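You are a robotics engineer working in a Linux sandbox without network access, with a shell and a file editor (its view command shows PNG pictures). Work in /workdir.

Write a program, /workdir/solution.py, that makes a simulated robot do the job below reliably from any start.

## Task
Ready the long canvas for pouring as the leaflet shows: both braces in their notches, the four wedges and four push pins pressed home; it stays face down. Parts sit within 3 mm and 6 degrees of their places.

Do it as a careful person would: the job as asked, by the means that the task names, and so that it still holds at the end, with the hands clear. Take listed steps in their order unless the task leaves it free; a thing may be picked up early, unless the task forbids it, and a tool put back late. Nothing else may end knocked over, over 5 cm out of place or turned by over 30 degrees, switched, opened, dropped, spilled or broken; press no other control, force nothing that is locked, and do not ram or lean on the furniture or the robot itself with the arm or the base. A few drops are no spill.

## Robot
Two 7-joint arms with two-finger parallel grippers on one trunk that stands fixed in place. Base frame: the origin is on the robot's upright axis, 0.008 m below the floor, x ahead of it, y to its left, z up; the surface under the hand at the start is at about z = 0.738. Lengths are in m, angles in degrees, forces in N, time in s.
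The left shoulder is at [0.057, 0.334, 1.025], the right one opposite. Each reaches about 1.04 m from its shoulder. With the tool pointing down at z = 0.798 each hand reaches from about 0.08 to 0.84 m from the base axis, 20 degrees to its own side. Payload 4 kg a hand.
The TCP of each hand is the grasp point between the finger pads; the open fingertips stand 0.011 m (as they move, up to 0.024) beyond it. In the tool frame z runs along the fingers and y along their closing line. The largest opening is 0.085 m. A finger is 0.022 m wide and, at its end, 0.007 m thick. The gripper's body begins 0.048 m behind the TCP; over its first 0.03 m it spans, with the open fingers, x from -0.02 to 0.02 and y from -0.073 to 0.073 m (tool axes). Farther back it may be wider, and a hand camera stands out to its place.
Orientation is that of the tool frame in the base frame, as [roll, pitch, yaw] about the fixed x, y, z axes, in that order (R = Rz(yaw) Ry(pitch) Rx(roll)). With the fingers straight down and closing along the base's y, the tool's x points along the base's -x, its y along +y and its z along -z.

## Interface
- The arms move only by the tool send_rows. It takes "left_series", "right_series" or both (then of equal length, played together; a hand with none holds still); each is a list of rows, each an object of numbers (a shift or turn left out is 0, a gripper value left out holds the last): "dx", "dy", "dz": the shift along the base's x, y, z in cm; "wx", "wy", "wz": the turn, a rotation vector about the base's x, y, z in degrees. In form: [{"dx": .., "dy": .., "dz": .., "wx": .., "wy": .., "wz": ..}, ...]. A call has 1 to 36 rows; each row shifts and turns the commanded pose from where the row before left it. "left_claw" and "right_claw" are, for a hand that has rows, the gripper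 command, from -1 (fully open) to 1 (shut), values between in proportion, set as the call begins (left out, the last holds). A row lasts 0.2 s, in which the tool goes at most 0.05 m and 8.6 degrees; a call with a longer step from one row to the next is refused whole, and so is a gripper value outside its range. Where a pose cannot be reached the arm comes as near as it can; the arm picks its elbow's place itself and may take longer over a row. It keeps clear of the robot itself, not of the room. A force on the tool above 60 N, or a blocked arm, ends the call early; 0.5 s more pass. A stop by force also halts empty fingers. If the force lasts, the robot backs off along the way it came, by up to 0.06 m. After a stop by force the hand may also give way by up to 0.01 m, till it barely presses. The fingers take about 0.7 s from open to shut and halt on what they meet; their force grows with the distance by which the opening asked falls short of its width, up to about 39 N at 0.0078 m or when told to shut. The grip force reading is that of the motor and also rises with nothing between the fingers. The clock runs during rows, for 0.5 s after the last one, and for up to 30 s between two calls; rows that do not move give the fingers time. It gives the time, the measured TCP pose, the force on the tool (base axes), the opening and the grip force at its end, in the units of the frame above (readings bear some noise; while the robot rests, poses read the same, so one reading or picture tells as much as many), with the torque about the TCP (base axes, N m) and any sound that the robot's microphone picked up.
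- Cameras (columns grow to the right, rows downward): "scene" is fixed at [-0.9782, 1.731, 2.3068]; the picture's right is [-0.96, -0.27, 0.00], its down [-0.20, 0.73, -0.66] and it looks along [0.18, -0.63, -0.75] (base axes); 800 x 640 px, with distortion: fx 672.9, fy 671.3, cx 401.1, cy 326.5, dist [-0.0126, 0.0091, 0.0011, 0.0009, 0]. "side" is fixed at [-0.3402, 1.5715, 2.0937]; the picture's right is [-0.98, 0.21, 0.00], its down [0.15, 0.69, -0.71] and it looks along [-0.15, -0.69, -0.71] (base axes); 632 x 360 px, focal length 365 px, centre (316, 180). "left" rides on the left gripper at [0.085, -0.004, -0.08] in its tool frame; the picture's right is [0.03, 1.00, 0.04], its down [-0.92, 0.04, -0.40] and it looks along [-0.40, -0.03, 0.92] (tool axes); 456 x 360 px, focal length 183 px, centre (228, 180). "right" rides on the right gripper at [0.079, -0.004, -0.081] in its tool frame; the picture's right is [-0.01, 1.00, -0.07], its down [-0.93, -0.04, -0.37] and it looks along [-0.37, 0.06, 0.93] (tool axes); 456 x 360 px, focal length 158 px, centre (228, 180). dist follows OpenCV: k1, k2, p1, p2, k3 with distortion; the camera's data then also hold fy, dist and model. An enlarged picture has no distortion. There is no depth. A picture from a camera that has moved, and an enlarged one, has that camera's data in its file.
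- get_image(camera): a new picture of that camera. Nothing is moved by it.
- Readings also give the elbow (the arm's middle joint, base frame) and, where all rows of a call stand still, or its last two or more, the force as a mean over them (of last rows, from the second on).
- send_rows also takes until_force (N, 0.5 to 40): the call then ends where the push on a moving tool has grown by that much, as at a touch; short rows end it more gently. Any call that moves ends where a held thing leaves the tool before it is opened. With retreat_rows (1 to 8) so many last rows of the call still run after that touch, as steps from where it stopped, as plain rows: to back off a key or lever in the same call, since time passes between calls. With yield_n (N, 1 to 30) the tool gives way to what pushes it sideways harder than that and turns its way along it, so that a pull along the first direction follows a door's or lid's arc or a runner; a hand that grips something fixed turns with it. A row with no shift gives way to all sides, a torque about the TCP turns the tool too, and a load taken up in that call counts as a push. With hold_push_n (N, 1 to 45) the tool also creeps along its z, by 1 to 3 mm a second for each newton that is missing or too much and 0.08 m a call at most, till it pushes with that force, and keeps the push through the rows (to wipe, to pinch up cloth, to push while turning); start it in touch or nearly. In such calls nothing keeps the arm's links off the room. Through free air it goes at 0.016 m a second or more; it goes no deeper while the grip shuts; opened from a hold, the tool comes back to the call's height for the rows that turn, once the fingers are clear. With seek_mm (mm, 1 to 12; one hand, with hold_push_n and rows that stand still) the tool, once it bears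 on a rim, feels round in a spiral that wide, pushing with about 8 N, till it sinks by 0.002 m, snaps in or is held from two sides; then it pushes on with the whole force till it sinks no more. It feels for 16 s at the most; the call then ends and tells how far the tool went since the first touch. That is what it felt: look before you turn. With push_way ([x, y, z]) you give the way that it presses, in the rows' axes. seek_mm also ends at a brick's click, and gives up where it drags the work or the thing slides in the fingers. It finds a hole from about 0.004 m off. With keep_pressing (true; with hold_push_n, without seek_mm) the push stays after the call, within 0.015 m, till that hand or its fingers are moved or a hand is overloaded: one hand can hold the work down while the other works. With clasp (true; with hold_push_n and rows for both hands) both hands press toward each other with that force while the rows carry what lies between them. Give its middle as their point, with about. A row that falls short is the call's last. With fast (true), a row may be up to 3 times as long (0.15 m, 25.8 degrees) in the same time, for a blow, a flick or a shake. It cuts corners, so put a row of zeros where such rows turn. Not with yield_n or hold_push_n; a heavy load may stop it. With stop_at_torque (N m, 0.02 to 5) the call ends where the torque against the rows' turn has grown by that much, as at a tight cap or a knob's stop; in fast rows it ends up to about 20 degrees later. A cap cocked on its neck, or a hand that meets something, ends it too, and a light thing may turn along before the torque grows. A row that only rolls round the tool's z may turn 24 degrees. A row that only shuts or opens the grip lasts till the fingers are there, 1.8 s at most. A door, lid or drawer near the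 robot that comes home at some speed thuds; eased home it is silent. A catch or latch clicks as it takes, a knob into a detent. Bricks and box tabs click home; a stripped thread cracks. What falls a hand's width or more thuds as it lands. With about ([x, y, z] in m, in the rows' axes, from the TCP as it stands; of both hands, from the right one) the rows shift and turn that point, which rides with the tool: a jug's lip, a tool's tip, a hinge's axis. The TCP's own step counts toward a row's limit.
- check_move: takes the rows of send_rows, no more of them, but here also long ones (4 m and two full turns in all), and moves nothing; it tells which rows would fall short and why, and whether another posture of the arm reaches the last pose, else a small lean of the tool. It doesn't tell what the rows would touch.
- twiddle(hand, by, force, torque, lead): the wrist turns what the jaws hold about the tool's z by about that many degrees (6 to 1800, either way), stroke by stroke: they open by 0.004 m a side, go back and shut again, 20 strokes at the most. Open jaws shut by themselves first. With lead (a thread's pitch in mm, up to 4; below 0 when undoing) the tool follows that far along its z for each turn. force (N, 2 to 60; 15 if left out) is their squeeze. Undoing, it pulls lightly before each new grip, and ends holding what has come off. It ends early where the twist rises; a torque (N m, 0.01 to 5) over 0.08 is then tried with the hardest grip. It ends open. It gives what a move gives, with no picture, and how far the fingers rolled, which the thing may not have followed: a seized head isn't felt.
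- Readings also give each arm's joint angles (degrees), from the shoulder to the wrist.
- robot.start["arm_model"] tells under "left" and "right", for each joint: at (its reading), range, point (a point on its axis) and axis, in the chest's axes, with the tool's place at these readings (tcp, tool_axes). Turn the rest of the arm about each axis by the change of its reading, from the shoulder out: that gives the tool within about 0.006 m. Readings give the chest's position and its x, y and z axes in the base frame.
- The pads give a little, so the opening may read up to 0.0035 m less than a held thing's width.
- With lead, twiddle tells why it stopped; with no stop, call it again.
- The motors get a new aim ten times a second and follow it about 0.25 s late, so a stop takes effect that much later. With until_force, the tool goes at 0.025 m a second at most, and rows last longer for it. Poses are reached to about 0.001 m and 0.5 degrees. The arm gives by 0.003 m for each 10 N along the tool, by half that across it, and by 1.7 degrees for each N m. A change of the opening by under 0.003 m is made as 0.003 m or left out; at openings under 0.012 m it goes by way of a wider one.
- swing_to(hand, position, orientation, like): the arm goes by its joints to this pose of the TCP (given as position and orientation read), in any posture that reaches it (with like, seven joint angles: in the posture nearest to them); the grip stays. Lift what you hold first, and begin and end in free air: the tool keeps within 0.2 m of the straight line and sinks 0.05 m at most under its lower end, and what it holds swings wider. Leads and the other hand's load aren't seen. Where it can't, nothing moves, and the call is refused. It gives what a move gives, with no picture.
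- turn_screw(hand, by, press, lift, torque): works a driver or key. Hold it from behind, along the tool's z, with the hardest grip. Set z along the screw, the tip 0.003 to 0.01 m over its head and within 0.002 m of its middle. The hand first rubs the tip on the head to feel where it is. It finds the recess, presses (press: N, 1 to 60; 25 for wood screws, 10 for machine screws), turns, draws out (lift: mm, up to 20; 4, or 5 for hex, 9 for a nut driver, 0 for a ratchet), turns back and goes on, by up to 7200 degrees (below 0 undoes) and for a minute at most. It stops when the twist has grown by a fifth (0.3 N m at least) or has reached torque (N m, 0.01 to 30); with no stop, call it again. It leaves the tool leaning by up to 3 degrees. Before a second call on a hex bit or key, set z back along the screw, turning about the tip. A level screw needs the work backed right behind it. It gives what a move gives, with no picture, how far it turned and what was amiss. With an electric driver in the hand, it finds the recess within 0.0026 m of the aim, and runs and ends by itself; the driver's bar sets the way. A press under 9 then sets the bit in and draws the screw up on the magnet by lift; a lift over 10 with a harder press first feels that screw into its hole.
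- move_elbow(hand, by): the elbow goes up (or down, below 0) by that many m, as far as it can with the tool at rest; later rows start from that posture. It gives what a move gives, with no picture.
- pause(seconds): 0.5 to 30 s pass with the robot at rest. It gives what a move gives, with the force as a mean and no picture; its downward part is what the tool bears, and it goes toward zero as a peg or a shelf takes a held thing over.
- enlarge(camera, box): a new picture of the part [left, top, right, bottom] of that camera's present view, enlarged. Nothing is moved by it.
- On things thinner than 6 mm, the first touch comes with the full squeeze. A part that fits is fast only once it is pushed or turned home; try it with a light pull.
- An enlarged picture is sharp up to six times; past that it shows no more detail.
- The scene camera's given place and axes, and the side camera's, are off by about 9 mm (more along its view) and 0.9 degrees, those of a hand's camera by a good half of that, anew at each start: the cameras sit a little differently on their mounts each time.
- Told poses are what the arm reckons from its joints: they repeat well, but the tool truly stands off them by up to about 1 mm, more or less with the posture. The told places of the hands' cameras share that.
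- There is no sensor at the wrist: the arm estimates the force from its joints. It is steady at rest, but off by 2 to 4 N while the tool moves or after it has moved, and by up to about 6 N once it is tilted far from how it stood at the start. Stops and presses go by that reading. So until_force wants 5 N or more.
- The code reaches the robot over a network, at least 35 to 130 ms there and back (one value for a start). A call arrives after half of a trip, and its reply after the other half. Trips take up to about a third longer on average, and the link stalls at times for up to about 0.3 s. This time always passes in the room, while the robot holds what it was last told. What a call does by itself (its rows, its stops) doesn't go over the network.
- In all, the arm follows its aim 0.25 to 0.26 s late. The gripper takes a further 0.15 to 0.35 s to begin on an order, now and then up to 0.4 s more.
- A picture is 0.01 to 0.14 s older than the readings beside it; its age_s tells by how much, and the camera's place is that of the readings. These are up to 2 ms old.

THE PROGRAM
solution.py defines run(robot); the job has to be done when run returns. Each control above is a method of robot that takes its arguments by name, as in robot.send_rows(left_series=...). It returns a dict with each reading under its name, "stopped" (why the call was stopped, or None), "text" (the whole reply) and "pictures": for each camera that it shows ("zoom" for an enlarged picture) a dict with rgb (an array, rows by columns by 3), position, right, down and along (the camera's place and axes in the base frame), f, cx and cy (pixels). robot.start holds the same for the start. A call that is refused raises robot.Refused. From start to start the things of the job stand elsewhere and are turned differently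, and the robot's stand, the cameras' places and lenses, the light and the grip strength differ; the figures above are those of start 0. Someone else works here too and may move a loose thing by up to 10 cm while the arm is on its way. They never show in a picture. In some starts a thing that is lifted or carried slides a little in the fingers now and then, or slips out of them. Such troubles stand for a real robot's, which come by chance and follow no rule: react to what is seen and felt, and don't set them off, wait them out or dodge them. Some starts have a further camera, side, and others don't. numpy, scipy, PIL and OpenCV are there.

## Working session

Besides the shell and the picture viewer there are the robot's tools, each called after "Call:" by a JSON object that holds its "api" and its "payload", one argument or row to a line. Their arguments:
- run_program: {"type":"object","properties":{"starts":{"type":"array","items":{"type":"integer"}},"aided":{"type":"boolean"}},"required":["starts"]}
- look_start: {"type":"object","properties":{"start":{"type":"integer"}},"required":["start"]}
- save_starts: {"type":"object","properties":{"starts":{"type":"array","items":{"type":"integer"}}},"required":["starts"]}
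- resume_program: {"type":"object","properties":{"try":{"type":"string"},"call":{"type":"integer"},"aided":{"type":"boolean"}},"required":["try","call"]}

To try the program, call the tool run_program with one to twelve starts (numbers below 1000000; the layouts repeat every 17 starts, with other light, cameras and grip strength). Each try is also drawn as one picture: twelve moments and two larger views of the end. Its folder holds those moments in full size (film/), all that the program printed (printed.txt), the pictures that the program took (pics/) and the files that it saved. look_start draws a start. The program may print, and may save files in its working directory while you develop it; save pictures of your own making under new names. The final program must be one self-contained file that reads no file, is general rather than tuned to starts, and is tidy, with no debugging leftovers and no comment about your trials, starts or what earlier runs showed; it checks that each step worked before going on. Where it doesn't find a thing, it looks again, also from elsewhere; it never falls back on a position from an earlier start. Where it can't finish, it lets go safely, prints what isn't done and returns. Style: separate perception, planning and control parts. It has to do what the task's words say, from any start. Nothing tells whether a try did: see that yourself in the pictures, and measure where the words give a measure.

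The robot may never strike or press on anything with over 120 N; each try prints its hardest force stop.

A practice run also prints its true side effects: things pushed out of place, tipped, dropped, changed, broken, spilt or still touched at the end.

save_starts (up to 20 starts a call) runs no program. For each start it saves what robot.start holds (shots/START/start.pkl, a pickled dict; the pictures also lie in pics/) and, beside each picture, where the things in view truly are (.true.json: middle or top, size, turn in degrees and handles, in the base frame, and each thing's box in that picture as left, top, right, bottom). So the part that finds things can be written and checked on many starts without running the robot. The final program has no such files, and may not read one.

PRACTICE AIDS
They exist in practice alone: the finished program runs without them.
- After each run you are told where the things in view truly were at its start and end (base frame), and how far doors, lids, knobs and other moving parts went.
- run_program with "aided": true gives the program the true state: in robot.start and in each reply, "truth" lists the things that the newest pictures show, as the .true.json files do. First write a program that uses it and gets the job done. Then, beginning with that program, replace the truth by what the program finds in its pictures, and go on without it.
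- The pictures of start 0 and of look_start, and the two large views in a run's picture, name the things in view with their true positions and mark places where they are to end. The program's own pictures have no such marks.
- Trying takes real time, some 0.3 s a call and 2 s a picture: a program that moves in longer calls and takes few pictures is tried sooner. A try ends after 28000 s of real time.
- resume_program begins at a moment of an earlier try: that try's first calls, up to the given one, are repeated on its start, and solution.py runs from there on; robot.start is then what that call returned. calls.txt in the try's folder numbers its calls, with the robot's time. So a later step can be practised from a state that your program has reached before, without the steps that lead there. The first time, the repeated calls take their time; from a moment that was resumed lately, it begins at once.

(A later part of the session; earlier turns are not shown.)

```bash
cd /workdir; cat > summ.py <<'E'
import json,pickle,glob,sys
for i in range(17):
    s=pickle.load(open(f'shots/{i}/start.pkl','rb'))
    th={}
    for f in glob.glob(f'shots/{i}/pics/*.true.json'):
        for t in json.load(open(f))['things']:
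            th[(t['name'],tuple(t['centre']))]=t
    print('start',i,s['left_position'],s['left_orientation'],s['right_position'],s['right_orientation'],{c:round(p['f']) for c,p in s['pictures'].items()}, s['pictures']['scene']['position'])
    for k in sorted(th):
        t=th[k]; print('   ',t['name'],t['centre'],t['size'],t['yaw'],t['tilt'],t['foot_top_z'], {a:b for a,b in t.items() if a not in('name','centre','size','yaw','tilt','foot_top_z','box')} or '')
E
python3 summ.py; python3 -c "import cv2,scipy,numpy;print(cv2.__version__,scipy.__version__,numpy.__version__)"; python3 -c "import matplotlib"; python3 -c "import torch"; python3 -c "import sklearn"; which gcc
```

```text
start 0 [0.4835, 0.2504, 1.0265] [-179.9, 0.1, -179.9] [0.4474, -0.104, 1.1033] [-180.0, -0.1, -180.0] {'scene': 673, 'right': 158, 'left': 183, 'side': 365} [-0.9782  1.731   2.3068]
    canvas brace [0.346, -0.165, 0.761] [0.024, 0.16, 0.016] -177.0 0 [0.753, 0.769] 
    canvas brace [0.608, -0.64, 0.745] [0.024, 0.16, 0.016] -74.0 0 [0.738, 0.753] 
    canvas leaflet [0.784, -0.14, 0.865] [0.403, 0.185, 0.254] -78.0 0 [0.738, 0.992] 
    canvas wedge [0.376, 0.137, 0.773] [0.022, 0.006, 0.03] 98.0 0 [0.758, 0.788] 
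    canvas wedge [0.429, 0.144, 0.773] [0.022, 0.006, 0.03] 98.0 0 [0.758, 0.788] 
    canvas wedge [0.483, 0.152, 0.773] [0.022, 0.006, 0.03] -84.0 0 [0.758, 0.788] 
    canvas wedge [0.537, 0.16, 0.773] [0.022, 0.006, 0.03] 100.0 0 [0.758, 0.788] 
    canvas work board [0.493, -0.2, 0.753] [0.848, 0.335, 0.032] -82.0 0 [0.738, 0.769] 
    giant push pin [0.474, -0.557, 0.775] [0.027, 0.027, 0.034] -82.0 0 [0.758, 0.792] 
    giant push pin [0.527, -0.549, 0.775] [0.027, 0.027, 0.034] -82.0 0 [0.758, 0.792] 
    giant push pin [0.581, -0.541, 0.775] [0.027, 0.027, 0.034] -82.0 0 [0.758, 0.792] 
    giant push pin [0.635, -0.534, 0.775] [0.027, 0.027, 0.034] 151.0 0 [0.758, 0.792] 
    long blank canvas [0.513, -0.197, 0.768] [0.4, 0.2, 0.03] -82.0 0 [0.753, 0.783] 
start 1 [0.5452, 0.438, 0.9838] [-180.0, 0.0, -179.9] [0.5353, -0.0932, 0.9917] [180.0, 0.0, -180.0] {'scene': 546, 'right': 158, 'left': 171, 'side': 494} [-0.4094  2.01    1.8773]
    canvas brace [0.43, -0.604, 0.742] [0.024, 0.161, 0.016] 110.0 14 [0.722, 0.762] 
    canvas brace [0.517, 0.109, 0.745] [0.024, 0.161, 0.016] 53.0 0 [0.738, 0.753] 
    canvas leaflet [0.765, -0.212, 0.859] [0.435, 0.199, 0.275] -101.0 0 [0.722, 0.996] 
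    canvas wedge [0.488, 0.199, 0.758] [0.022, 0.006, 0.03] 78.0 0 [0.742, 0.773] 
    canvas wedge [0.541, 0.188, 0.758] [0.022, 0.006, 0.03] 76.0 0 [0.742, 0.773] 
    canvas wedge [0.595, 0.177, 0.758] [0.022, 0.006, 0.03] 78.0 0 [0.742, 0.773] 
    canvas wedge [0.648, 0.165, 0.758] [0.022, 0.006, 0.03] 78.0 0 [0.742, 0.773] 
    canvas work board [0.482, -0.161, 0.738] [0.855, 0.338, 0.032] -102.0 0 [0.722, 0.753] 
    giant push pin [0.341, -0.491, 0.759] [0.027, 0.027, 0.034] -102.0 0 [0.742, 0.776] 
    giant push pin [0.501, -0.526, 0.759] [0.027, 0.027, 0.034] -102.0 0 [0.742, 0.776] 
    long blank canvas [0.502, -0.165, 0.752] [0.404, 0.202, 0.03] -102.0 0 [0.738, 0.767] 
start 2 [0.4427, 0.3151, 1.0631] [-179.9, 0.1, 180.0] [0.4475, -0.106, 1.0442] [180.0, 0.1, 179.9] {'scene': 447, 'right': 163, 'left': 146, 'side': 285} [-1.4167 -0.7543  1.8745]
    canvas brace [0.371, -0.438, 0.762] [0.024, 0.159, 0.016] 7.0 0 [0.754, 0.769] 
    canvas brace [0.494, 0.227, 0.762] [0.024, 0.159, 0.016] -94.0 0 [0.754, 0.769] 
    canvas leaflet [0.782, -0.167, 0.861] [0.391, 0.179, 0.247] -90.0 0 [0.738, 0.985] 
    canvas wedge [0.393, 0.151, 0.774] [0.022, 0.006, 0.03] 92.0 0 [0.759, 0.789] 
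    canvas wedge [0.447, 0.153, 0.774] [0.022, 0.006, 0.03] 93.0 0 [0.759, 0.789] 
    canvas wedge [0.501, 0.156, 0.774] [0.022, 0.006, 0.03] 93.0 0 [0.759, 0.789] 
    canvas wedge [0.555, 0.159, 0.774] [0.022, 0.006, 0.03] 94.0 0 [0.759, 0.789] 
    canvas work board [0.479, -0.194, 0.754] [0.844, 0.334, 0.031] -87.0 0 [0.738, 0.769] 
    giant push pin [0.428, -0.545, 0.775] [0.027, 0.027, 0.033] -87.0 0 [0.759, 0.792] 
    giant push pin [0.482, -0.543, 0.775] [0.027, 0.027, 0.033] -87.0 0 [0.759, 0.792] 
    giant push pin [0.536, -0.54, 0.775] [0.027, 0.027, 0.033] -87.0 0 [0.759, 0.792] 
    giant push pin [0.59, -0.537, 0.775] [0.027, 0.027, 0.033] 179.0 0 [0.759, 0.792] 
    long blank canvas [0.499, -0.193, 0.768] [0.399, 0.199, 0.029] -87.0 0 [0.754, 0.783] 
    parcel work board [0.559, -0.19, 0.626] [0.86, 0.34, 0.016] -87.0 0 [0.618, 0.634] 
start 3 [0.4812, 0.4017, 1.018] [-179.9, 0.1, 179.9] [0.3736, -0.0398, 1.0504] [-179.9, 0.0, -180.0] {'scene': 410, 'right': 153, 'left': 170, 'side': 390} [-0.8857  1.5605  2.1685]
    canvas brace [0.396, -0.463, 0.752] [0.023, 0.157, 0.015] 62.0 0 [0.744, 0.759] 
    canvas brace [0.449, 0.15, 0.752] [0.023, 0.157, 0.015] 124.0 0 [0.744, 0.759] 
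    canvas wedge [0.45, 0.248, 0.764] [0.021, 0.006, 0.03] 91.0 0 [0.749, 0.778] 
    canvas wedge [0.503, 0.25, 0.764] [0.021, 0.006, 0.03] 91.0 0 [0.749, 0.778] 
    canvas wedge [0.556, 0.251, 0.764] [0.021, 0.006, 0.03] 91.0 0 [0.749, 0.778] 
    canvas wedge [0.61, 0.252, 0.764] [0.021, 0.006, 0.03] 91.0 0 [0.749, 0.778] 
    canvas work board [0.526, -0.093, 0.744] [0.832, 0.329, 0.031] -89.0 0 [0.728, 0.759] 
    giant push pin [0.466, -0.438, 0.765] [0.026, 0.026, 0.033] -89.0 0 [0.749, 0.782] 
    giant push pin [0.519, -0.437, 0.765] [0.026, 0.026, 0.033] -89.0 0 [0.749, 0.782] 
    giant push pin [0.572, -0.436, 0.765] [0.026, 0.026, 0.033] -89.0 0 [0.749, 0.782] 
    giant push pin [0.626, -0.434, 0.765] [0.026, 0.026, 0.033] -89.0 0 [0.749, 0.782] 
    long blank canvas [0.545, -0.093, 0.758] [0.393, 0.196, 0.029] -89.0 0 [0.744, 0.773] 
start 4 [0.5211, 0.1539, 1.024] [-180.0, 0.0, 180.0] [0.4733, -0.2675, 1.0016] [-180.0, 0.1, 180.0] {'scene': 422, 'right': 148, 'left': 160, 'side': 314} [0.9311 1.3466 1.8679]
    canvas brace [0.607, -0.727, 0.744] [0.022, 0.151, 0.015] -179.0 0 [0.736, 0.751] 
    canvas brace [0.736, 0.019, 0.744] [0.022, 0.151, 0.015] -27.0 0 [0.736, 0.751] 
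    canvas leaflet [0.828, -0.341, 0.851] [0.411, 0.188, 0.259] -102.0 0 [0.721, 0.981] 
    canvas wedge [0.509, 0.012, 0.755] [0.021, 0.006, 0.028] 82.0 0 [0.741, 0.769] 
    canvas wedge [0.56, 0.005, 0.755] [0.021, 0.006, 0.028] 82.0 0 [0.741, 0.769] 
    canvas wedge [0.611, -0.002, 0.755] [0.021, 0.006, 0.028] 82.0 0 [0.741, 0.769] 
    canvas wedge [0.662, -0.01, 0.755] [0.021, 0.006, 0.028] 82.0 0 [0.741, 0.769] 
    canvas work board [0.528, -0.326, 0.736] [0.803, 0.317, 0.03] -98.0 0 [0.721, 0.751] 
    giant push pin [0.417, -0.645, 0.757] [0.025, 0.025, 0.032] -98.0 0 [0.741, 0.773] 
    giant push pin [0.468, -0.652, 0.757] [0.025, 0.025, 0.032] 10.0 0 [0.741, 0.773] 
    giant push pin [0.519, -0.659, 0.757] [0.025, 0.025, 0.032] -98.0 0 [0.741, 0.773] 
    giant push pin [0.57, -0.666, 0.757] [0.025, 0.025, 0.032] 135.0 0 [0.741, 0.773] 
    long blank canvas [0.546, -0.328, 0.75] [0.379, 0.19, 0.028] -98.0 0 [0.736, 0.764] 
start 5 [0.4829, 0.2494, 1.027] [180.0, 0.1, -180.0] [0.4531, -0.077, 1.0367] [-180.0, 0.0, 179.9] {'scene': 446, 'right': 158, 'left': 174, 'side': 345} [1.0895 0.7761 2.2306]
    canvas brace [0.31, -0.529, 0.752] [0.023, 0.154, 0.015] -96.0 0 [0.744, 0.759] 
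    canvas brace [0.712, 0.072, 0.751] [0.023, 0.154, 0.015] 83.0 11 [0.729, 0.774] 
    canvas leaflet [0.793, -0.221, 0.866] [0.435, 0.199, 0.275] -101.0 0 [0.729, 1.004] 
    canvas wedge [0.501, 0.186, 0.763] [0.021, 0.006, 0.029] 77.0 0 [0.749, 0.778] 
    canvas wedge [0.552, 0.174, 0.763] [0.021, 0.006, 0.029] 77.0 0 [0.749, 0.778] 
    canvas wedge [0.603, 0.163, 0.763] [0.021, 0.006, 0.029] 77.0 0 [0.749, 0.778] 
    canvas wedge [0.654, 0.151, 0.763] [0.021, 0.006, 0.029] 77.0 0 [0.749, 0.778] 
    canvas work board [0.492, -0.158, 0.744] [0.817, 0.323, 0.03] -103.0 0 [0.729, 0.759] 
    giant push pin [0.354, -0.472, 0.765] [0.026, 0.026, 0.032] 140.0 0 [0.749, 0.781] 
    giant push pin [0.405, -0.484, 0.765] [0.026, 0.026, 0.032] -175.0 0 [0.749, 0.781] 
    giant push pin [0.456, -0.495, 0.765] [0.026, 0.026, 0.032] -103.0 0 [0.749, 0.781] 
    giant push pin [0.507, -0.507, 0.765] [0.026, 0.026, 0.032] 83.0 0 [0.749, 0.781] 
    long blank canvas [0.511, -0.162, 0.758] [0.386, 0.193, 0.028] -103.0 0 [0.744, 0.773] 
start 6 [0.4614, 0.2877, 1.0556] [180.0, 0.0, -179.9] [0.5203, -0.1552, 1.0032] [180.0, 0.0, -179.9] {'scene': 419, 'right': 148, 'left': 180, 'side': 494} [ 0.9054 -0.7372  1.8145]
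    canvas brace [0.613, 0.038, 0.763] [0.024, 0.162, 0.016] 76.0 0 [0.755, 0.771] 
    canvas brace [0.661, -0.535, 0.759] [0.024, 0.162, 0.016] 35.0 11 [0.739, 0.779] 
    canvas leaflet [0.8, -0.24, 0.869] [0.412, 0.189, 0.26] -97.0 0 [0.739, 0.999] 
    canvas wedge [0.48, 0.143, 0.775] [0.022, 0.006, 0.03] 83.0 0 [0.76, 0.79] 
    canvas wedge [0.534, 0.136, 0.775] [0.022, 0.006, 0.03] 83.0 0 [0.76, 0.79] 
    canvas wedge [0.589, 0.13, 0.775] [0.022, 0.006, 0.03] 83.0 0 [0.76, 0.79] 
    canvas wedge [0.643, 0.123, 0.775] [0.022, 0.006, 0.03] 85.0 0 [0.76, 0.79] 
    canvas work board [0.507, -0.218, 0.755] [0.86, 0.34, 0.032] -97.0 0 [0.739, 0.771] 
    giant push pin [0.395, -0.562, 0.777] [0.027, 0.027, 0.034] 170.0 0 [0.76, 0.794] 
    giant push pin [0.449, -0.568, 0.777] [0.027, 0.027, 0.034] -57.0 0 [0.76, 0.794] 
    giant push pin [0.504, -0.575, 0.777] [0.027, 0.027, 0.034] 75.0 0 [0.76, 0.794] 
    giant push pin [0.559, -0.582, 0.777] [0.027, 0.027, 0.034] -132.0 0 [0.76, 0.794] 
    long blank canvas [0.527, -0.22, 0.77] [0.406, 0.203, 0.03] -97.0 0 [0.755, 0.785] 
    parcel work board [0.586, -0.227, 0.627] [0.86, 0.34, 0.016] -97.0 0 [0.619, 0.635] 
start 7 [0.4663, 0.2788, 1.02] [180.0, 0.0, -180.0] [0.494, -0.2276, 1.0113] [180.0, 0.4, 179.9] {'scene': 418, 'right': 176, 'left': 164, 'side': 333} [0.9692 1.1934 1.9126]
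    canvas brace [0.334, -0.567, 0.752] [0.023, 0.156, 0.015] 179.0 0 [0.744, 0.759] 
    canvas brace [0.477, 0.129, 0.752] [0.023, 0.156, 0.015] -85.0 0 [0.744, 0.759] 
    canvas leaflet [0.8, -0.297, 0.858] [0.41, 0.188, 0.259] -96.0 0 [0.729, 0.988] 
    canvas wedge [0.466, 0.073, 0.763] [0.021, 0.006, 0.029] 86.0 0 [0.749, 0.778] 
    canvas wedge [0.518, 0.069, 0.763] [0.021, 0.006, 0.029] 86.0 0 [0.749, 0.778] 
    canvas wedge [0.571, 0.065, 0.763] [0.021, 0.006, 0.029] 84.0 0 [0.749, 0.778] 
    canvas wedge [0.624, 0.061, 0.763] [0.021, 0.006, 0.029] 86.0 0 [0.749, 0.778] 
    canvas work board [0.506, -0.272, 0.744] [0.827, 0.327, 0.031] -94.0 0 [0.729, 0.759] 
    giant push pin [0.413, -0.607, 0.765] [0.026, 0.026, 0.033] -94.0 0 [0.749, 0.781] 
    giant push pin [0.465, -0.611, 0.765] [0.026, 0.026, 0.033] -25.0 0 [0.749, 0.781] 
    giant push pin [0.518, -0.616, 0.765] [0.026, 0.026, 0.033] -94.0 0 [0.749, 0.781] 
    giant push pin [0.571, -0.62, 0.765] [0.026, 0.026, 0.033] -94.0 0 [0.749, 0.781] 
    long blank canvas [0.525, -0.274, 0.758] [0.39, 0.195, 0.029] -94.0 0 [0.744, 0.773] 
start 8 [0.5182, 0.1644, 1.0262] [180.0, 0.1, -180.0] [0.4168, -0.1953, 1.0827] [179.9, 0.1, 179.8] {'scene': 446, 'right': 147, 'left': 171, 'side': 494} [-0.783   1.5184  2.1321]
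    canvas brace [0.344, 0.098, 0.751] [0.023, 0.153, 0.015] 8.0 0 [0.744, 0.759] 
    canvas brace [0.597, -0.59, 0.751] [0.023, 0.153, 0.015] 13.0 0 [0.744, 0.759] 
    canvas wedge [0.43, 0.052, 0.763] [0.021, 0.006, 0.029] 87.0 0 [0.749, 0.777] 
    canvas wedge [0.482, 0.05, 0.763] [0.021, 0.006, 0.029] 87.0 0 [0.749, 0.777] 
    canvas wedge [0.533, 0.047, 0.763] [0.021, 0.006, 0.029] 87.0 0 [0.749, 0.777] 
    canvas wedge [0.585, 0.044, 0.763] [0.021, 0.006, 0.029] 87.0 0 [0.749, 0.777] 
    canvas work board [0.477, -0.286, 0.744] [0.812, 0.321, 0.03] -93.0 0 [0.729, 0.759] 
    giant push pin [0.393, -0.617, 0.765] [0.025, 0.025, 0.032] -93.0 0 [0.749, 0.781] 
    giant push pin [0.444, -0.619, 0.765] [0.025, 0.025, 0.032] -93.0 0 [0.749, 0.781] 
    giant push pin [0.496, -0.622, 0.765] [0.025, 0.025, 0.032] -93.0 0 [0.749, 0.781] 
    giant push pin [0.548, -0.625, 0.765] [0.025, 0.025, 0.032] -93.0 0 [0.749, 0.781] 
    long blank canvas [0.496, -0.287, 0.758] [0.383, 0.192, 0.028] -93.0 0 [0.744, 0.772] 
start 9 [0.4723, 0.2694, 1.0162] [179.9, 0.0, 180.0] [0.4396, -0.135, 1.0522] [180.0, 0.0, -180.0] {'scene': 453, 'right': 148, 'left': 159, 'side': 359} [0.876  0.9516 2.2291]
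    canvas brace [0.508, -0.416, 0.757] [0.023, 0.153, 0.015] 56.0 0 [0.749, 0.764] 
    canvas brace [0.672, 0.103, 0.757] [0.023, 0.153, 0.015] -97.0 0 [0.749, 0.764] 
    canvas leaflet [0.825, -0.161, 0.864] [0.413, 0.189, 0.261] -88.0 0 [0.734, 0.995] 
    canvas wedge [0.478, 0.179, 0.768] [0.021, 0.006, 0.029] 86.0 0 [0.754, 0.783] 
    canvas wedge [0.53, 0.176, 0.768] [0.021, 0.006, 0.029] 86.0 0 [0.754, 0.783] 
    canvas wedge [0.581, 0.173, 0.768] [0.021, 0.006, 0.029] 84.0 0 [0.754, 0.783] 
    canvas wedge [0.633, 0.169, 0.768] [0.021, 0.006, 0.029] 86.0 0 [0.754, 0.783] 
    canvas work board [0.522, -0.159, 0.749] [0.811, 0.321, 0.03] -94.0 0 [0.734, 0.764] 
    giant push pin [0.435, -0.489, 0.77] [0.025, 0.025, 0.032] -94.0 0 [0.754, 0.786] 
    giant push pin [0.486, -0.492, 0.77] [0.025, 0.025, 0.032] -94.0 0 [0.754, 0.786] 
    giant push pin [0.538, -0.495, 0.77] [0.025, 0.025, 0.032] -13.0 0 [0.754, 0.786] 
    giant push pin [0.59, -0.499, 0.77] [0.025, 0.025, 0.032] -94.0 0 [0.754, 0.786] 
    long blank canvas [0.541, -0.16, 0.763] [0.383, 0.191, 0.028] -94.0 0 [0.749, 0.778] 
start 10 [0.4744, 0.2655, 1.0406] [180.0, 0.0, -180.0] [0.442, -0.127, 1.0954] [180.0, 0.0, -180.0] {'scene': 466, 'right': 158, 'left': 152, 'side': 366} [-1.0391 -1.2425  1.937 ]
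    canvas brace [0.446, 0.196, 0.748] [0.023, 0.159, 0.016] -116.0 11 [0.729, 0.768] 
    canvas brace [0.571, -0.644, 0.752] [0.023, 0.159, 0.016] -164.0 0 [0.745, 0.76] 
    canvas wedge [0.466, 0.104, 0.764] [0.022, 0.006, 0.03] 104.0 0 [0.75, 0.779] 
    canvas wedge [0.518, 0.116, 0.764] [0.022, 0.006, 0.03] 104.0 0 [0.75, 0.779] 
    canvas wedge [0.57, 0.129, 0.764] [0.022, 0.006, 0.03] 104.0 0 [0.75, 0.779] 
    canvas wedge [0.623, 0.142, 0.764] [0.022, 0.006, 0.03] 104.0 0 [0.75, 0.779] 
    canvas work board [0.616, -0.217, 0.745] [0.841, 0.333, 0.031] -76.0 0 [0.729, 0.76] 
    giant push pin [0.633, -0.571, 0.766] [0.026, 0.026, 0.033] 27.0 0 [0.75, 0.783] 
    giant push pin [0.685, -0.558, 0.766] [0.026, 0.026, 0.033] -76.0 0 [0.75, 0.783] 
    giant push pin [0.737, -0.545, 0.766] [0.026, 0.026, 0.033] 175.0 0 [0.75, 0.783] 
    giant push pin [0.79, -0.532, 0.766] [0.026, 0.026, 0.033] -85.0 0 [0.75, 0.783] 
    long blank canvas [0.635, -0.212, 0.759] [0.397, 0.199, 0.029] -76.0 0 [0.745, 0.774] 
start 11 [0.4611, 0.2868, 1.018] [-180.0, 0.0, 179.9] [0.4492, -0.0979, 1.0535] [180.0, 0.0, 180.0] {'scene': 542, 'right': 175, 'left': 164, 'side': 494} [0.9243 0.4703 2.2343]
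    canvas brace [0.501, -0.541, 0.762] [0.023, 0.155, 0.015] -178.0 0 [0.754, 0.769] 
    canvas brace [0.635, 0.157, 0.762] [0.023, 0.155, 0.015] -62.0 0 [0.754, 0.769] 
    canvas wedge [0.44, 0.164, 0.773] [0.021, 0.006, 0.029] 101.0 0 [0.759, 0.788] 
    canvas wedge [0.492, 0.174, 0.773] [0.021, 0.006, 0.029] 101.0 0 [0.759, 0.788] 
    canvas wedge [0.544, 0.185, 0.773] [0.021, 0.006, 0.029] 101.0 0 [0.759, 0.788] 
    canvas wedge [0.595, 0.195, 0.773] [0.021, 0.006, 0.029] -80.0 0 [0.759, 0.788] 
    canvas work board [0.573, -0.156, 0.754] [0.823, 0.325, 0.031] -79.0 0 [0.739, 0.769] 
    giant push pin [0.574, -0.502, 0.775] [0.026, 0.026, 0.033] 85.0 0 [0.759, 0.791] 
    giant push pin [0.625, -0.492, 0.775] [0.026, 0.026, 0.033] -79.0 0 [0.759, 0.791] 
    giant push pin [0.677, -0.481, 0.775] [0.026, 0.026, 0.033] -79.0 0 [0.759, 0.791] 
    giant push pin [0.728, -0.471, 0.775] [0.026, 0.026, 0.033] -79.0 0 [0.759, 0.791] 
    long blank canvas [0.591, -0.152, 0.768] [0.388, 0.194, 0.029] -79.0 0 [0.754, 0.783] 
start 12 [0.5137, 0.1771, 0.9991] [180.0, 0.0, -180.0] [0.503, -0.2059, 1.0058] [-179.9, 0.0, 180.0] {'scene': 472, 'right': 172, 'left': 173, 'side': 494} [-0.7892  1.7272  1.966 ]
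    canvas brace [0.39, -0.677, 0.741] [0.023, 0.154, 0.015] -99.0 0 [0.733, 0.748] 
    canvas brace [0.504, 0.001, 0.756] [0.023, 0.154, 0.015] -105.0 0 [0.748, 0.764] 
    canvas leaflet [0.735, -0.268, 0.862] [0.408, 0.187, 0.257] -100.0 0 [0.733, 0.991] 
    canvas wedge [0.421, 0.089, 0.768] [0.021, 0.006, 0.029] 83.0 0 [0.753, 0.782] 
    canvas wedge [0.472, 0.083, 0.768] [0.021, 0.006, 0.029] 83.0 0 [0.753, 0.782] 
    canvas wedge [0.524, 0.077, 0.768] [0.021, 0.006, 0.029] 83.0 0 [0.753, 0.782] 
    canvas wedge [0.576, 0.07, 0.768] [0.021, 0.006, 0.029] 85.0 0 [0.753, 0.782] 
    canvas work board [0.447, -0.254, 0.748] [0.817, 0.323, 0.03] -97.0 0 [0.733, 0.764] 
    giant push pin [0.341, -0.581, 0.769] [0.026, 0.026, 0.032] -97.0 0 [0.753, 0.785] 
    giant push pin [0.393, -0.587, 0.769] [0.026, 0.026, 0.032] 54.0 0 [0.753, 0.785] 
    giant push pin [0.445, -0.593, 0.769] [0.026, 0.026, 0.032] -97.0 0 [0.753, 0.785] 
    giant push pin [0.496, -0.599, 0.769] [0.026, 0.026, 0.032] -97.0 0 [0.753, 0.785] 
    long blank canvas [0.466, -0.256, 0.763] [0.386, 0.193, 0.028] -97.0 0 [0.748, 0.777] 
start 13 [0.4554, 0.0645, 1.0923] [-180.0, 0.0, -180.0] [0.1835, -0.789, 1.0367] [-179.9, 0.0, -180.0] {'scene': 456, 'right': 161, 'left': 152, 'side': 348} [-0.0282  1.7005  2.031 ]
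    canvas brace [0.33, -0.848, 0.757] [0.024, 0.16, 0.016] 129.0 9 [0.738, 0.777] 
    canvas brace [0.404, -0.105, 0.762] [0.024, 0.16, 0.016] -107.0 0 [0.754, 0.77] 
    canvas wedge [0.421, -0.042, 0.774] [0.022, 0.006, 0.03] 74.0 0 [0.759, 0.789] 
    canvas wedge [0.474, -0.055, 0.774] [0.022, 0.006, 0.03] 76.0 0 [0.759, 0.789] 
    canvas wedge [0.527, -0.068, 0.774] [0.022, 0.006, 0.03] 76.0 0 [0.759, 0.789] 
    canvas wedge [0.58, -0.081, 0.774] [0.022, 0.006, 0.03] 76.0 0 [0.759, 0.789] 
    giant push pin [0.244, -0.702, 0.775] [0.027, 0.027, 0.034] -94.0 5 [0.757, 0.794] 
    giant push pin [0.304, -0.736, 0.776] [0.027, 0.027, 0.034] -104.0 0 [0.759, 0.792] 
    giant push pin [0.357, -0.749, 0.776] [0.027, 0.027, 0.034] -104.0 0 [0.759, 0.792] 
    giant push pin [0.41, -0.763, 0.776] [0.027, 0.027, 0.034] -104.0 0 [0.759, 0.792] 
start 14 [0.4496, 0.096, 1.0856] [180.0, 0.0, 180.0] [0.4952, -0.2234, 1.0376] [180.0, 0.0, 180.0] {'scene': 450, 'right': 158, 'left': 167, 'side': 260} [0.234  1.7014 2.0171]
    canvas brace [0.341, -0.154, 0.754] [0.023, 0.159, 0.016] -170.0 0 [0.747, 0.762] 
    canvas brace [0.438, -0.602, 0.754] [0.023, 0.159, 0.016] -101.0 0 [0.747, 0.762] 
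    canvas leaflet [0.775, -0.322, 0.858] [0.402, 0.184, 0.254] -105.0 0 [0.731, 0.985] 
    canvas wedge [0.456, 0.057, 0.766] [0.022, 0.006, 0.03] 82.0 0 [0.752, 0.781] 
    canvas wedge [0.509, 0.049, 0.766] [0.022, 0.006, 0.03] 81.0 0 [0.752, 0.781] 
    canvas wedge [0.562, 0.041, 0.766] [0.022, 0.006, 0.03] 81.0 0 [0.752, 0.781] 
    canvas wedge [0.615, 0.033, 0.766] [0.022, 0.006, 0.03] 81.0 0 [0.752, 0.781] 
    canvas work board [0.471, -0.296, 0.747] [0.841, 0.332, 0.031] -99.0 0 [0.731, 0.762] 
    giant push pin [0.35, -0.629, 0.768] [0.026, 0.026, 0.033] -99.0 0 [0.752, 0.785] 
    giant push pin [0.403, -0.637, 0.768] [0.026, 0.026, 0.033] -40.0 0 [0.752, 0.785] 
    giant push pin [0.456, -0.645, 0.768] [0.026, 0.026, 0.033] 95.0 0 [0.752, 0.785] 
    giant push pin [0.51, -0.653, 0.768] [0.026, 0.026, 0.033] -33.0 0 [0.752, 0.785] 
    long blank canvas [0.49, -0.299, 0.761] [0.397, 0.198, 0.029] -99.0 0 [0.747, 0.776] 
start 15 [0.5341, 0.4605, 1.0485] [180.0, 0.0, -180.0] [0.3749, 0.028, 1.0069] [-179.9, -0.1, -179.9] {'scene': 454, 'right': 176, 'left': 152, 'side': 360} [-1.0627 -0.849   2.1005]
    canvas brace [0.433, -0.067, 0.759] [0.024, 0.159, 0.016] 175.0 0 [0.751, 0.767] 
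    canvas brace [0.52, 0.243, 0.759] [0.024, 0.159, 0.016] -69.0 0 [0.751, 0.767] 
    canvas wedge [0.421, 0.267, 0.771] [0.022, 0.006, 0.03] 104.0 0 [0.756, 0.786] 
    canvas wedge [0.473, 0.28, 0.771] [0.022, 0.006, 0.03] 104.0 0 [0.756, 0.786] 
    canvas wedge [0.526, 0.294, 0.771] [0.022, 0.006, 0.03] 104.0 0 [0.756, 0.786] 
    canvas wedge [0.578, 0.307, 0.771] [0.022, 0.006, 0.03] -74.0 0 [0.756, 0.786] 
    canvas work board [0.574, -0.054, 0.751] [0.844, 0.334, 0.031] -76.0 0 [0.736, 0.767] 
    giant push pin [0.593, -0.408, 0.773] [0.027, 0.027, 0.033] -76.0 0 [0.756, 0.79] 
    giant push pin [0.645, -0.395, 0.773] [0.027, 0.027, 0.033] -41.0 0 [0.756, 0.79] 
    giant push pin [0.698, -0.382, 0.773] [0.027, 0.027, 0.033] -76.0 0 [0.756, 0.79] 
    giant push pin [0.75, -0.369, 0.773] [0.027, 0.027, 0.033] -76.0 0 [0.756, 0.79] 
    long blank canvas [0.593, -0.049, 0.766] [0.399, 0.199, 0.029] -76.0 0 [0.751, 0.781] 
start 16 [0.414, 0.1999, 1.0893] [180.0, 0.0, -179.9] [0.4312, -0.1573, 1.088] [-180.0, 0.0, -179.8] {'scene': 414, 'right': 145, 'left': 157, 'side': 349} [-1.2523 -0.8395  1.988 ]
    canvas brace [0.392, 0.017, 0.753] [0.024, 0.16, 0.016] 70.0 0 [0.745, 0.761] 
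    canvas brace [0.484, -0.513, 0.753] [0.024, 0.16, 0.016] -76.0 0 [0.745, 0.761] 
    canvas leaflet [0.764, -0.227, 0.866] [0.435, 0.199, 0.275] -88.0 0 [0.729, 1.004] 
    canvas wedge [0.395, 0.088, 0.765] [0.022, 0.006, 0.03] -90.0 0 [0.75, 0.78] 
    canvas wedge [0.45, 0.09, 0.765] [0.022, 0.006, 0.03] -90.0 0 [0.75, 0.78] 
    canvas wedge [0.504, 0.091, 0.765] [0.022, 0.006, 0.03] -89.0 0 [0.75, 0.78] 
    canvas wedge [0.558, 0.093, 0.765] [0.022, 0.006, 0.03] 92.0 0 [0.75, 0.78] 
    canvas work board [0.477, -0.259, 0.745] [0.846, 0.334, 0.031] -88.0 0 [0.729, 0.761] 
    giant push pin [0.421, -0.61, 0.766] [0.027, 0.027, 0.033] -88.0 0 [0.75, 0.783] 
    giant push pin [0.475, -0.608, 0.766] [0.027, 0.027, 0.033] -88.0 0 [0.75, 0.783] 
    giant push pin [0.529, -0.606, 0.766] [0.027, 0.027, 0.033] -88.0 0 [0.75, 0.783] 
    giant push pin [0.583, -0.605, 0.766] [0.027, 0.027, 0.033] -179.0 0 [0.75, 0.783] 
    long blank canvas [0.497, -0.258, 0.76] [0.399, 0.2, 0.03] -88.0 0 [0.745, 0.774] 
4.12.0 1.16.1 2.3.5Traceback (most recent call last):
  File "<string>", line 1, in <module>
    import matplotlib
ModuleNotFoundError: No module named 'matplotlib'
Traceback (most recent call last):
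  File "<string>", line 1, in <module>
    import torch
ModuleNotFoundError: No module named 'torch'
Traceback (most recent call last):
  File "<string>", line 1, in <module>
    import sklearn
ModuleNotFoundError: No module named 'sklearn'
which: no gcc in (/usr/local/sbin:/usr/local/bin:/usr/sbin:/usr/bin:/sbin:/bin)
```

```bash
cd /workdir; mkdir -p v; cat > mont.py <<'E'
import sys,cv2,numpy as np
def mont(files,out,cols=3,scale=1.0,labels=None):
    ims=[cv2.imread(f) if isinstance(f,str) else f for f in files]
    ims=[cv2.resize(i,None,fx=scale,fy=scale,interpolation=cv2.INTER_CUBIC if scale>1 else cv2.INTER_AREA) for i in ims]
    h=max(i.shape[0] for i in ims);w=max(i.shape[1] for i in ims)
    rows=(len(ims)+cols-1)//cols
    M=np.zeros((rows*h,cols*w,3),np.uint8)
    for k,i in enumerate(ims):
        if i.ndim==2: i=cv2.cvtColor(i,cv2.COLOR_GRAY2BGR)
        i=i.copy()
        lab=labels[k] if labels else (files[k][-28:] if isinstance(files[k],str) else str(k))
        cv2.putText(i,lab,(3,14),0,0.45,(0,0,0),3);cv2.putText(i,lab,(3,14),0,0.45,(0,255,255),1)
        M[k//cols*h:k//cols*h+i.shape[0],k%cols*w:k%cols*w+i.shape[1]]=i
    cv2.imwrite(out,M)
if __name__=='__main__':
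    mont(sys.argv[4:],sys.argv[1],int(sys.argv[2]),float(sys.argv[3]))
E
python3 mont.py v/a.png 4 1 shots/{0,1,2,3,4,5}/pics/000_{right,left}.png
```

```text
(no output)
```

View /workdir/v/a.png

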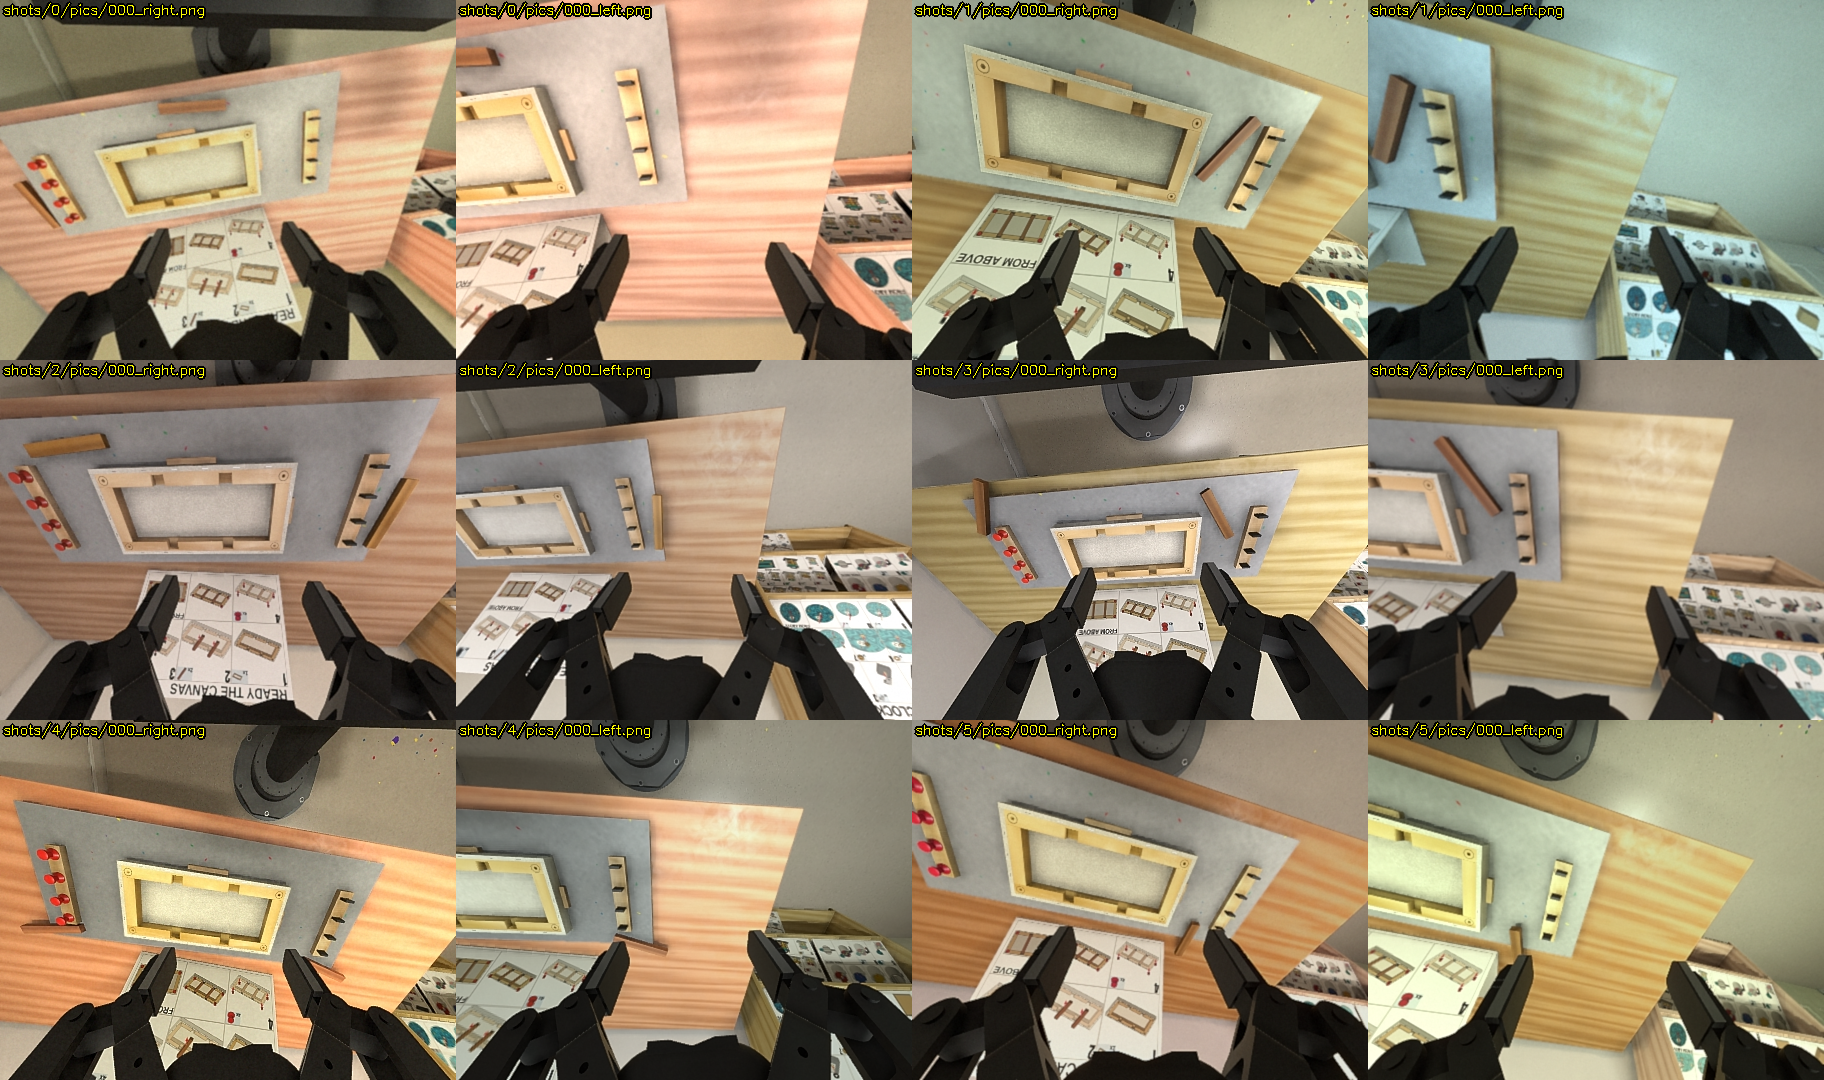

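Call:
{"api": "look_start", "payload": {
  "start": 6
}}

```text
time_s: 0.0
left_position: [0.4614, 0.2877, 1.0556]
left_orientation: [180.0, 0.0, -179.9]
left_contact_force: [0.0, 0.0, 0.0]
left_torque: [0.0, 0.0, 0.0]
left_gripper_width: 0.0851
left_finger_force: 0.1
left_joint angles: [-10.6, 14.7, -21.4, 88.9, 5.4, 77.5, 168.6]
left_elbow: [0.1608, 0.355, 1.4319]
right_position: [0.5203, -0.1552, 1.0032]
right_orientation: [180.0, 0.0, -179.9]
right_contact_force: [0.0, 0.0, 0.0]
right_torque: [0.0, 0.0, 0.0]
right_gripper_width: 0.0851
right_finger_force: 0.1
right_joint angles: [-2.0, 32.0, -38.6, 78.2, 19.9, 76.5, 143.2]
right_elbow: [0.279, -0.344, 1.3839]
chest position: [-0.0001, 0.0002, 1.0247]
chest axes: [[1.0, 0.0002, 0.0], [-0.0002, 1.0, 0.0], [0.0, 0.0, 1.0]]
pictures: runs/002_start6/pics/000_scene.png, runs/002_start6/pics/000_right.png, runs/002_start6/pics/000_left.png, runs/002_start6/pics/000_side.png
```

```bash
cd /workdir; cat > lib0.py <<'E'
import numpy as np, pickle, time
from scipy.spatial.transform import Rotation as Rot
def Rm(o): return Rot.from_euler('xyz',o,degrees=True).as_matrix()
def Rz(a): return Rot.from_euler('z',a,degrees=True).as_matrix()
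def Ry(a): return Rot.from_euler('y',a,degrees=True).as_matrix()
def Rx(a): return Rot.from_euler('x',a,degrees=True).as_matrix()
DOWN=np.diag([-1.,1,-1])
class B:
    def __init__(s,robot): s.r=robot; s.last=robot.start; s.n=0
    def pose(s,h): return np.array(s.last[h+'_position']),Rm(s.last[h+'_orientation'])
    def rows(s,h,p,R=None,step=0.045,astep=8):
        p0,R0=s.pose(h)
        if R is None: R=R0
        d=np.array(p)-p0; w=Rot.from_matrix(R@R0.T).as_rotvec(degrees=True)
        n=int(max(1,np.ceil(np.linalg.norm(d)/step),np.ceil(np.linalg.norm(w)/astep)))
        return [dict(zip(('dx','dy','dz','wx','wy','wz'),map(float,np.r_[d*100,w]/n)))]*n
    def go(s,h,p,R=None,claw=None,step=0.045,**k):
        rows=s.rows(h,p,R,step)
        while rows:
            a={h+'_series':rows[:36]}; rows=rows[36:]
            if claw is not None: a[h+'_claw']=claw
            s.last=s.r.send_rows(**a,**k)
            if s.last['stopped']: print('STOP',s.last['stopped']); break
        return s.last
    def save(s,name,r):
        pickle.dump(r,open(name+'.pkl','wb'))
E
cat lib0.py > solution.py; cat >> solution.py <<'E'
def run(robot):
    b=B(robot)
    T=robot.start['truth']
    print(T)
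    th=T['things'] if isinstance(T,dict) else T
    c=[t for t in th if 'blank' in t['name']][0]
    C=np.array(c['centre']); yaw=c['yaw']+90
    r=b.go('right',[0.5,-0.19,0.93],Rz(12+180)@Ry(50)@DOWN)
    print(r['text'],r.keys(),list(r['pictures']))
    r=robot.get_image(camera='right'); print(r['text'],r.keys())
    for box in ([0,0,456,360],[114,0,342,180],[114,60,342,240]):
        r=robot.enlarge(camera='right',box=box); print(r['text'],r.keys(),{k:(v if k!='rgb' else v.shape) for k,v in r['pictures']['zoom'].items()})
    r=b.go('right',C+[0,0,0.16],Rz(yaw)@DOWN)
    for box in ([0,0,456,360],[0,0,228,180],[228,0,456,180],[0,120,228,300],[228,120,456,300]):
        r=robot.enlarge(camera='right',box=box)
    r=robot.enlarge(camera='scene',box=[60,70,260,230])
E
```

```text
(no output)
```

Call:
{"api": "run_program", "payload": {
  "starts": [0],
  "aided": true
}}

```text
start 0: the program ran to its end; ended at 13 s after 12 calls; force stops 0; side effects: none; picture: runs/003_start0/film.png
truly, at the start (base frame, m): canvas brace middle [0.346, -0.165, 0.761], turned -177.0 degrees; canvas brace middle [0.608, -0.64, 0.745], turned -74.0 degrees; canvas wedge middle [0.376, 0.137, 0.773], turned 98.0 degrees; giant push pin middle [0.474, -0.557, 0.775], turned -82.0 degrees; canvas wedge middle [0.429, 0.144, 0.773], turned 98.0 degrees; giant push pin middle [0.527, -0.549, 0.775], turned -82.0 degrees; canvas wedge middle [0.483, 0.152, 0.773], turned -84.0 degrees; giant push pin middle [0.581, -0.541, 0.775], turned -82.0 degrees; canvas wedge middle [0.537, 0.16, 0.773], turned 100.0 degrees; giant push pin middle [0.635, -0.534, 0.775], turned 151.0 degrees; long blank canvas middle [0.513, -0.197, 0.768], turned -82.0 degrees;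 canvas work board middle [0.493, -0.2, 0.753], turned -82.0 degrees; canvas leaflet middle [0.784, -0.14, 0.865], turned -78.0 degrees
truly, at the end (base frame, m): canvas brace middle [0.346, -0.165, 0.761], turned -177.0 degrees; canvas brace middle [0.608, -0.64, 0.745], turned -74.0 degrees; canvas wedge middle [0.376, 0.137, 0.773], turned 98.0 degrees; giant push pin middle [0.474, -0.557, 0.775], turned -82.0 degrees; canvas wedge middle [0.429, 0.144, 0.773], turned 98.0 degrees; giant push pin middle [0.527, -0.549, 0.775], turned -82.0 degrees; canvas wedge middle [0.483, 0.152, 0.773], turned -84.0 degrees; giant push pin middle [0.581, -0.541, 0.775], turned -82.0 degrees; canvas wedge middle [0.537, 0.16, 0.773], turned 100.0 degrees; giant push pin middle [0.635, -0.534, 0.775], turned 151.0 degrees; long blank canvas middle [0.513, -0.197, 0.768], turned -82.0 degrees; canvas work board middle [0.493, -0.2, 0.753], turned -82.0 degrees; canvas leaflet middle [0.784, -0.14, 0.865], turned -78.0 degrees
64]
left_orientation: [-179.9, 0.1, -179.9]
left_contact_force: [0.0, 0.7, -0.1]
left_torque: [-0.06, -0.02, -0.05]
left_gripper_width: 0.0853
left_finger_force: 0.1
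left_joint angles: [-33.4, 38.7, -79.0, 87.2, 38.0, 85.3, 133.6]
left_elbow: [0.2698, 0.4809, 1.357]
right_position: [0.5001, -0.1891, 0.9294]
right_orientation: [-179.8, -50.0, 11.9]
right_contact_force: [-0.9, -0.9, 1.1]
right_torque: [-0.05, -0.12, 0.17]
right_gripper_width: 0.0853
right_finger_force: 0.2
right_joint angles: [50.9, 19.2, 34.5, 144.7, -174.9, 30.5, 163.5]
right_elbow: [0.1539, -0.2239, 1.4209]
right joints allow a turn about the tool's z of: [340.0, -60.0]
chest position: [-0.0001, 0.0, 1.0246]
chest axes: [[1.0, 0.0, 0.0], [0.0, 1.0, -0.0001], [0.0, 0.0001, 1.0]] dict_keys(['stopped', 'text', 'time_s', 'left_position', 'left_orientation', 'left_contact_force', 'left_torque', 'left_gripper_width', 'left_finger_force', 'left_joint angles', 'left_elbow', 'right_position', 'right_orientation', 'right_contact_force', 'right_torque', 'right_gripper_width', 'right_finger_force', 'right_joint angles', 'right_elbow', "right joints allow a turn about the tool's z of", 'chest position', 'chest axes', 'truth', 'pictures']) []
taken dict_keys(['stopped', 'text', 'taken', 'truth', 'pictures'])
1.00 times; it has an f, cx and cy of its own dict_keys(['stopped', 'text', '1.00 times; it has an f, cx and cy of its own', 'truth', 'pictures']) {'position': array([ 0.4889, -0.189 ,  1.0411]), 'right': array([ 0.1507, -0.9881,  0.0297]), 'down': array([-0.8684, -0.1466, -0.4737]), 'along': array([ 0.4724,  0.0455, -0.8802]), 'f': 158.5, 'cx': 228.0, 'cy': 180.0, 'age_s': 0.101, 'rgb': (360, 456, 3)}
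2.00 times; it has an f, cx and cy of its own dict_keys(['stopped', 'text', '2.00 times; it has an f, cx and cy of its own', 'truth', 'pictures']) {'position': array([ 0.4889, -0.189 ,  1.0412]), 'right': array([ 0.1507, -0.9881,  0.0298]), 'down': array([-0.8683, -0.1467, -0.4737]), 'along': array([ 0.4724,  0.0455, -0.8802]), 'f': 317.0, 'cx': 228.0, 'cy': 360.0, 'age_s': 0.074, 'rgb': (360, 456, 3)}
2.00 times; it has an f, cx and cy of its own dict_keys(['stopped', 'text', '2.00 times; it has an f, cx and cy of its own', 'truth', 'pictures']) {'position': array([ 0.4889, -0.189 ,  1.0413]), 'right': array([ 0.1509, -0.9881,  0.0298]), 'down': array([-0.8683, -0.1468, -0.4738]), 'along': array([ 0.4725,  0.0456, -0.8801]), 'f': 317.0, 'cx': 228.0, 'cy': 240.0, 'age_s': 0.09, 'rgb': (360, 456, 3)}
```

```bash
cd /workdir; ls runs/003_start0 runs/003_start0/*/; cat runs/003_start0/calls.txt; head -c 1500 runs/003_start0/printed.txt; python3 mont.py v/a.png 4 1 runs/003_start0/pics/*{zoom,right}.png
```

```text
runs/003_start0:
calls.txt
film
film.png
pics
printed.txt
solution.py

runs/003_start0/film/:
00_0s.png
01_0s.png
02_6s.png
03_6s.png
04_6s.png
05_6s.png
06_12s.png
07_12s.png
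08_12s.png
09_12s.png
10_13s.png
11_13s.png

runs/003_start0/pics/:
000_left.json
000_left.png
000_right.json
000_right.png
000_scene.json
000_scene.png
000_side.json
000_side.png
003_right.json
003_right.png
004_zoom.json
004_zoom.png
005_zoom.json
005_zoom.png
006_zoom.json
006_zoom.png
009_zoom.json
009_zoom.png
010_zoom.json
010_zoom.png
011_zoom.json
011_zoom.png
012_zoom.json
012_zoom.png
013_zoom.json
013_zoom.png
014_zoom.json
014_zoom.png
1 5.9 s send_rows
2 6.0 s get_image
3 6.2 s enlarge
4 6.3 s enlarge
5 6.5 s enlarge
6 11.7 s send_rows
7 11.8 s enlarge
8 12.0 s enlarge
9 12.1 s enlarge
10 12.2 s enlarge
11 12.4 s enlarge
12 12.5 s enlarge
[{'name': 'canvas brace', 'centre': [0.346, -0.165, 0.761], 'size': [0.024, 0.16, 0.016], 'yaw': -177.0, 'tilt': 0, 'foot_top_z': [0.753, 0.769]}, {'name': 'canvas brace', 'centre': [0.608, -0.64, 0.745], 'size': [0.024, 0.16, 0.016], 'yaw': -74.0, 'tilt': 0, 'foot_top_z': [0.738, 0.753]}, {'name': 'canvas wedge', 'centre': [0.376, 0.137, 0.773], 'size': [0.022, 0.006, 0.03], 'yaw': 98.0, 'tilt': 0, 'foot_top_z': [0.758, 0.788]}, {'name': 'giant push pin', 'centre': [0.474, -0.557, 0.775], 'size': [0.027, 0.027, 0.034], 'yaw': -82.0, 'tilt': 0, 'foot_top_z': [0.758, 0.792]}, {'name': 'canvas wedge', 'centre': [0.429, 0.144, 0.773], 'size': [0.022, 0.006, 0.03], 'yaw': 98.0, 'tilt': 0, 'foot_top_z': [0.758, 0.788]}, {'name': 'giant push pin', 'centre': [0.527, -0.549, 0.775], 'size': [0.027, 0.027, 0.034], 'yaw': -82.0, 'tilt': 0, 'foot_top_z': [0.758, 0.792]}, {'name': 'canvas wedge', 'centre': [0.483, 0.152, 0.773], 'size': [0.022, 0.006, 0.03], 'yaw': -84.0, 'tilt': 0, 'foot_top_z': [0.758, 0.788]}, {'name': 'giant push pin', 'centre': [0.581, -0.541, 0.775], 'size': [0.027, 0.027, 0.034], 'yaw': -82.0, 'tilt': 0, 'foot_top_z':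 [0.758, 0.792]}, {'name': 'canvas wedge', 'centre': [0.537, 0.16, 0.773], 'size': [0.022, 0.006, 0.03], 'yaw': 100.0, 'tilt': 0, 'foot_top_z': [0.758, 0.788]}, {'name': 'giant push pin', 'centre': [0.635, -0.534, 0.775], 'size': [0.027, 0.027, 0.034], 'yaw': 151.0, 'tilt': 0, 'foot_top_z': [0.758, 0.792]}, {'name': 'long blank canvas', 'centre': [0.5
```

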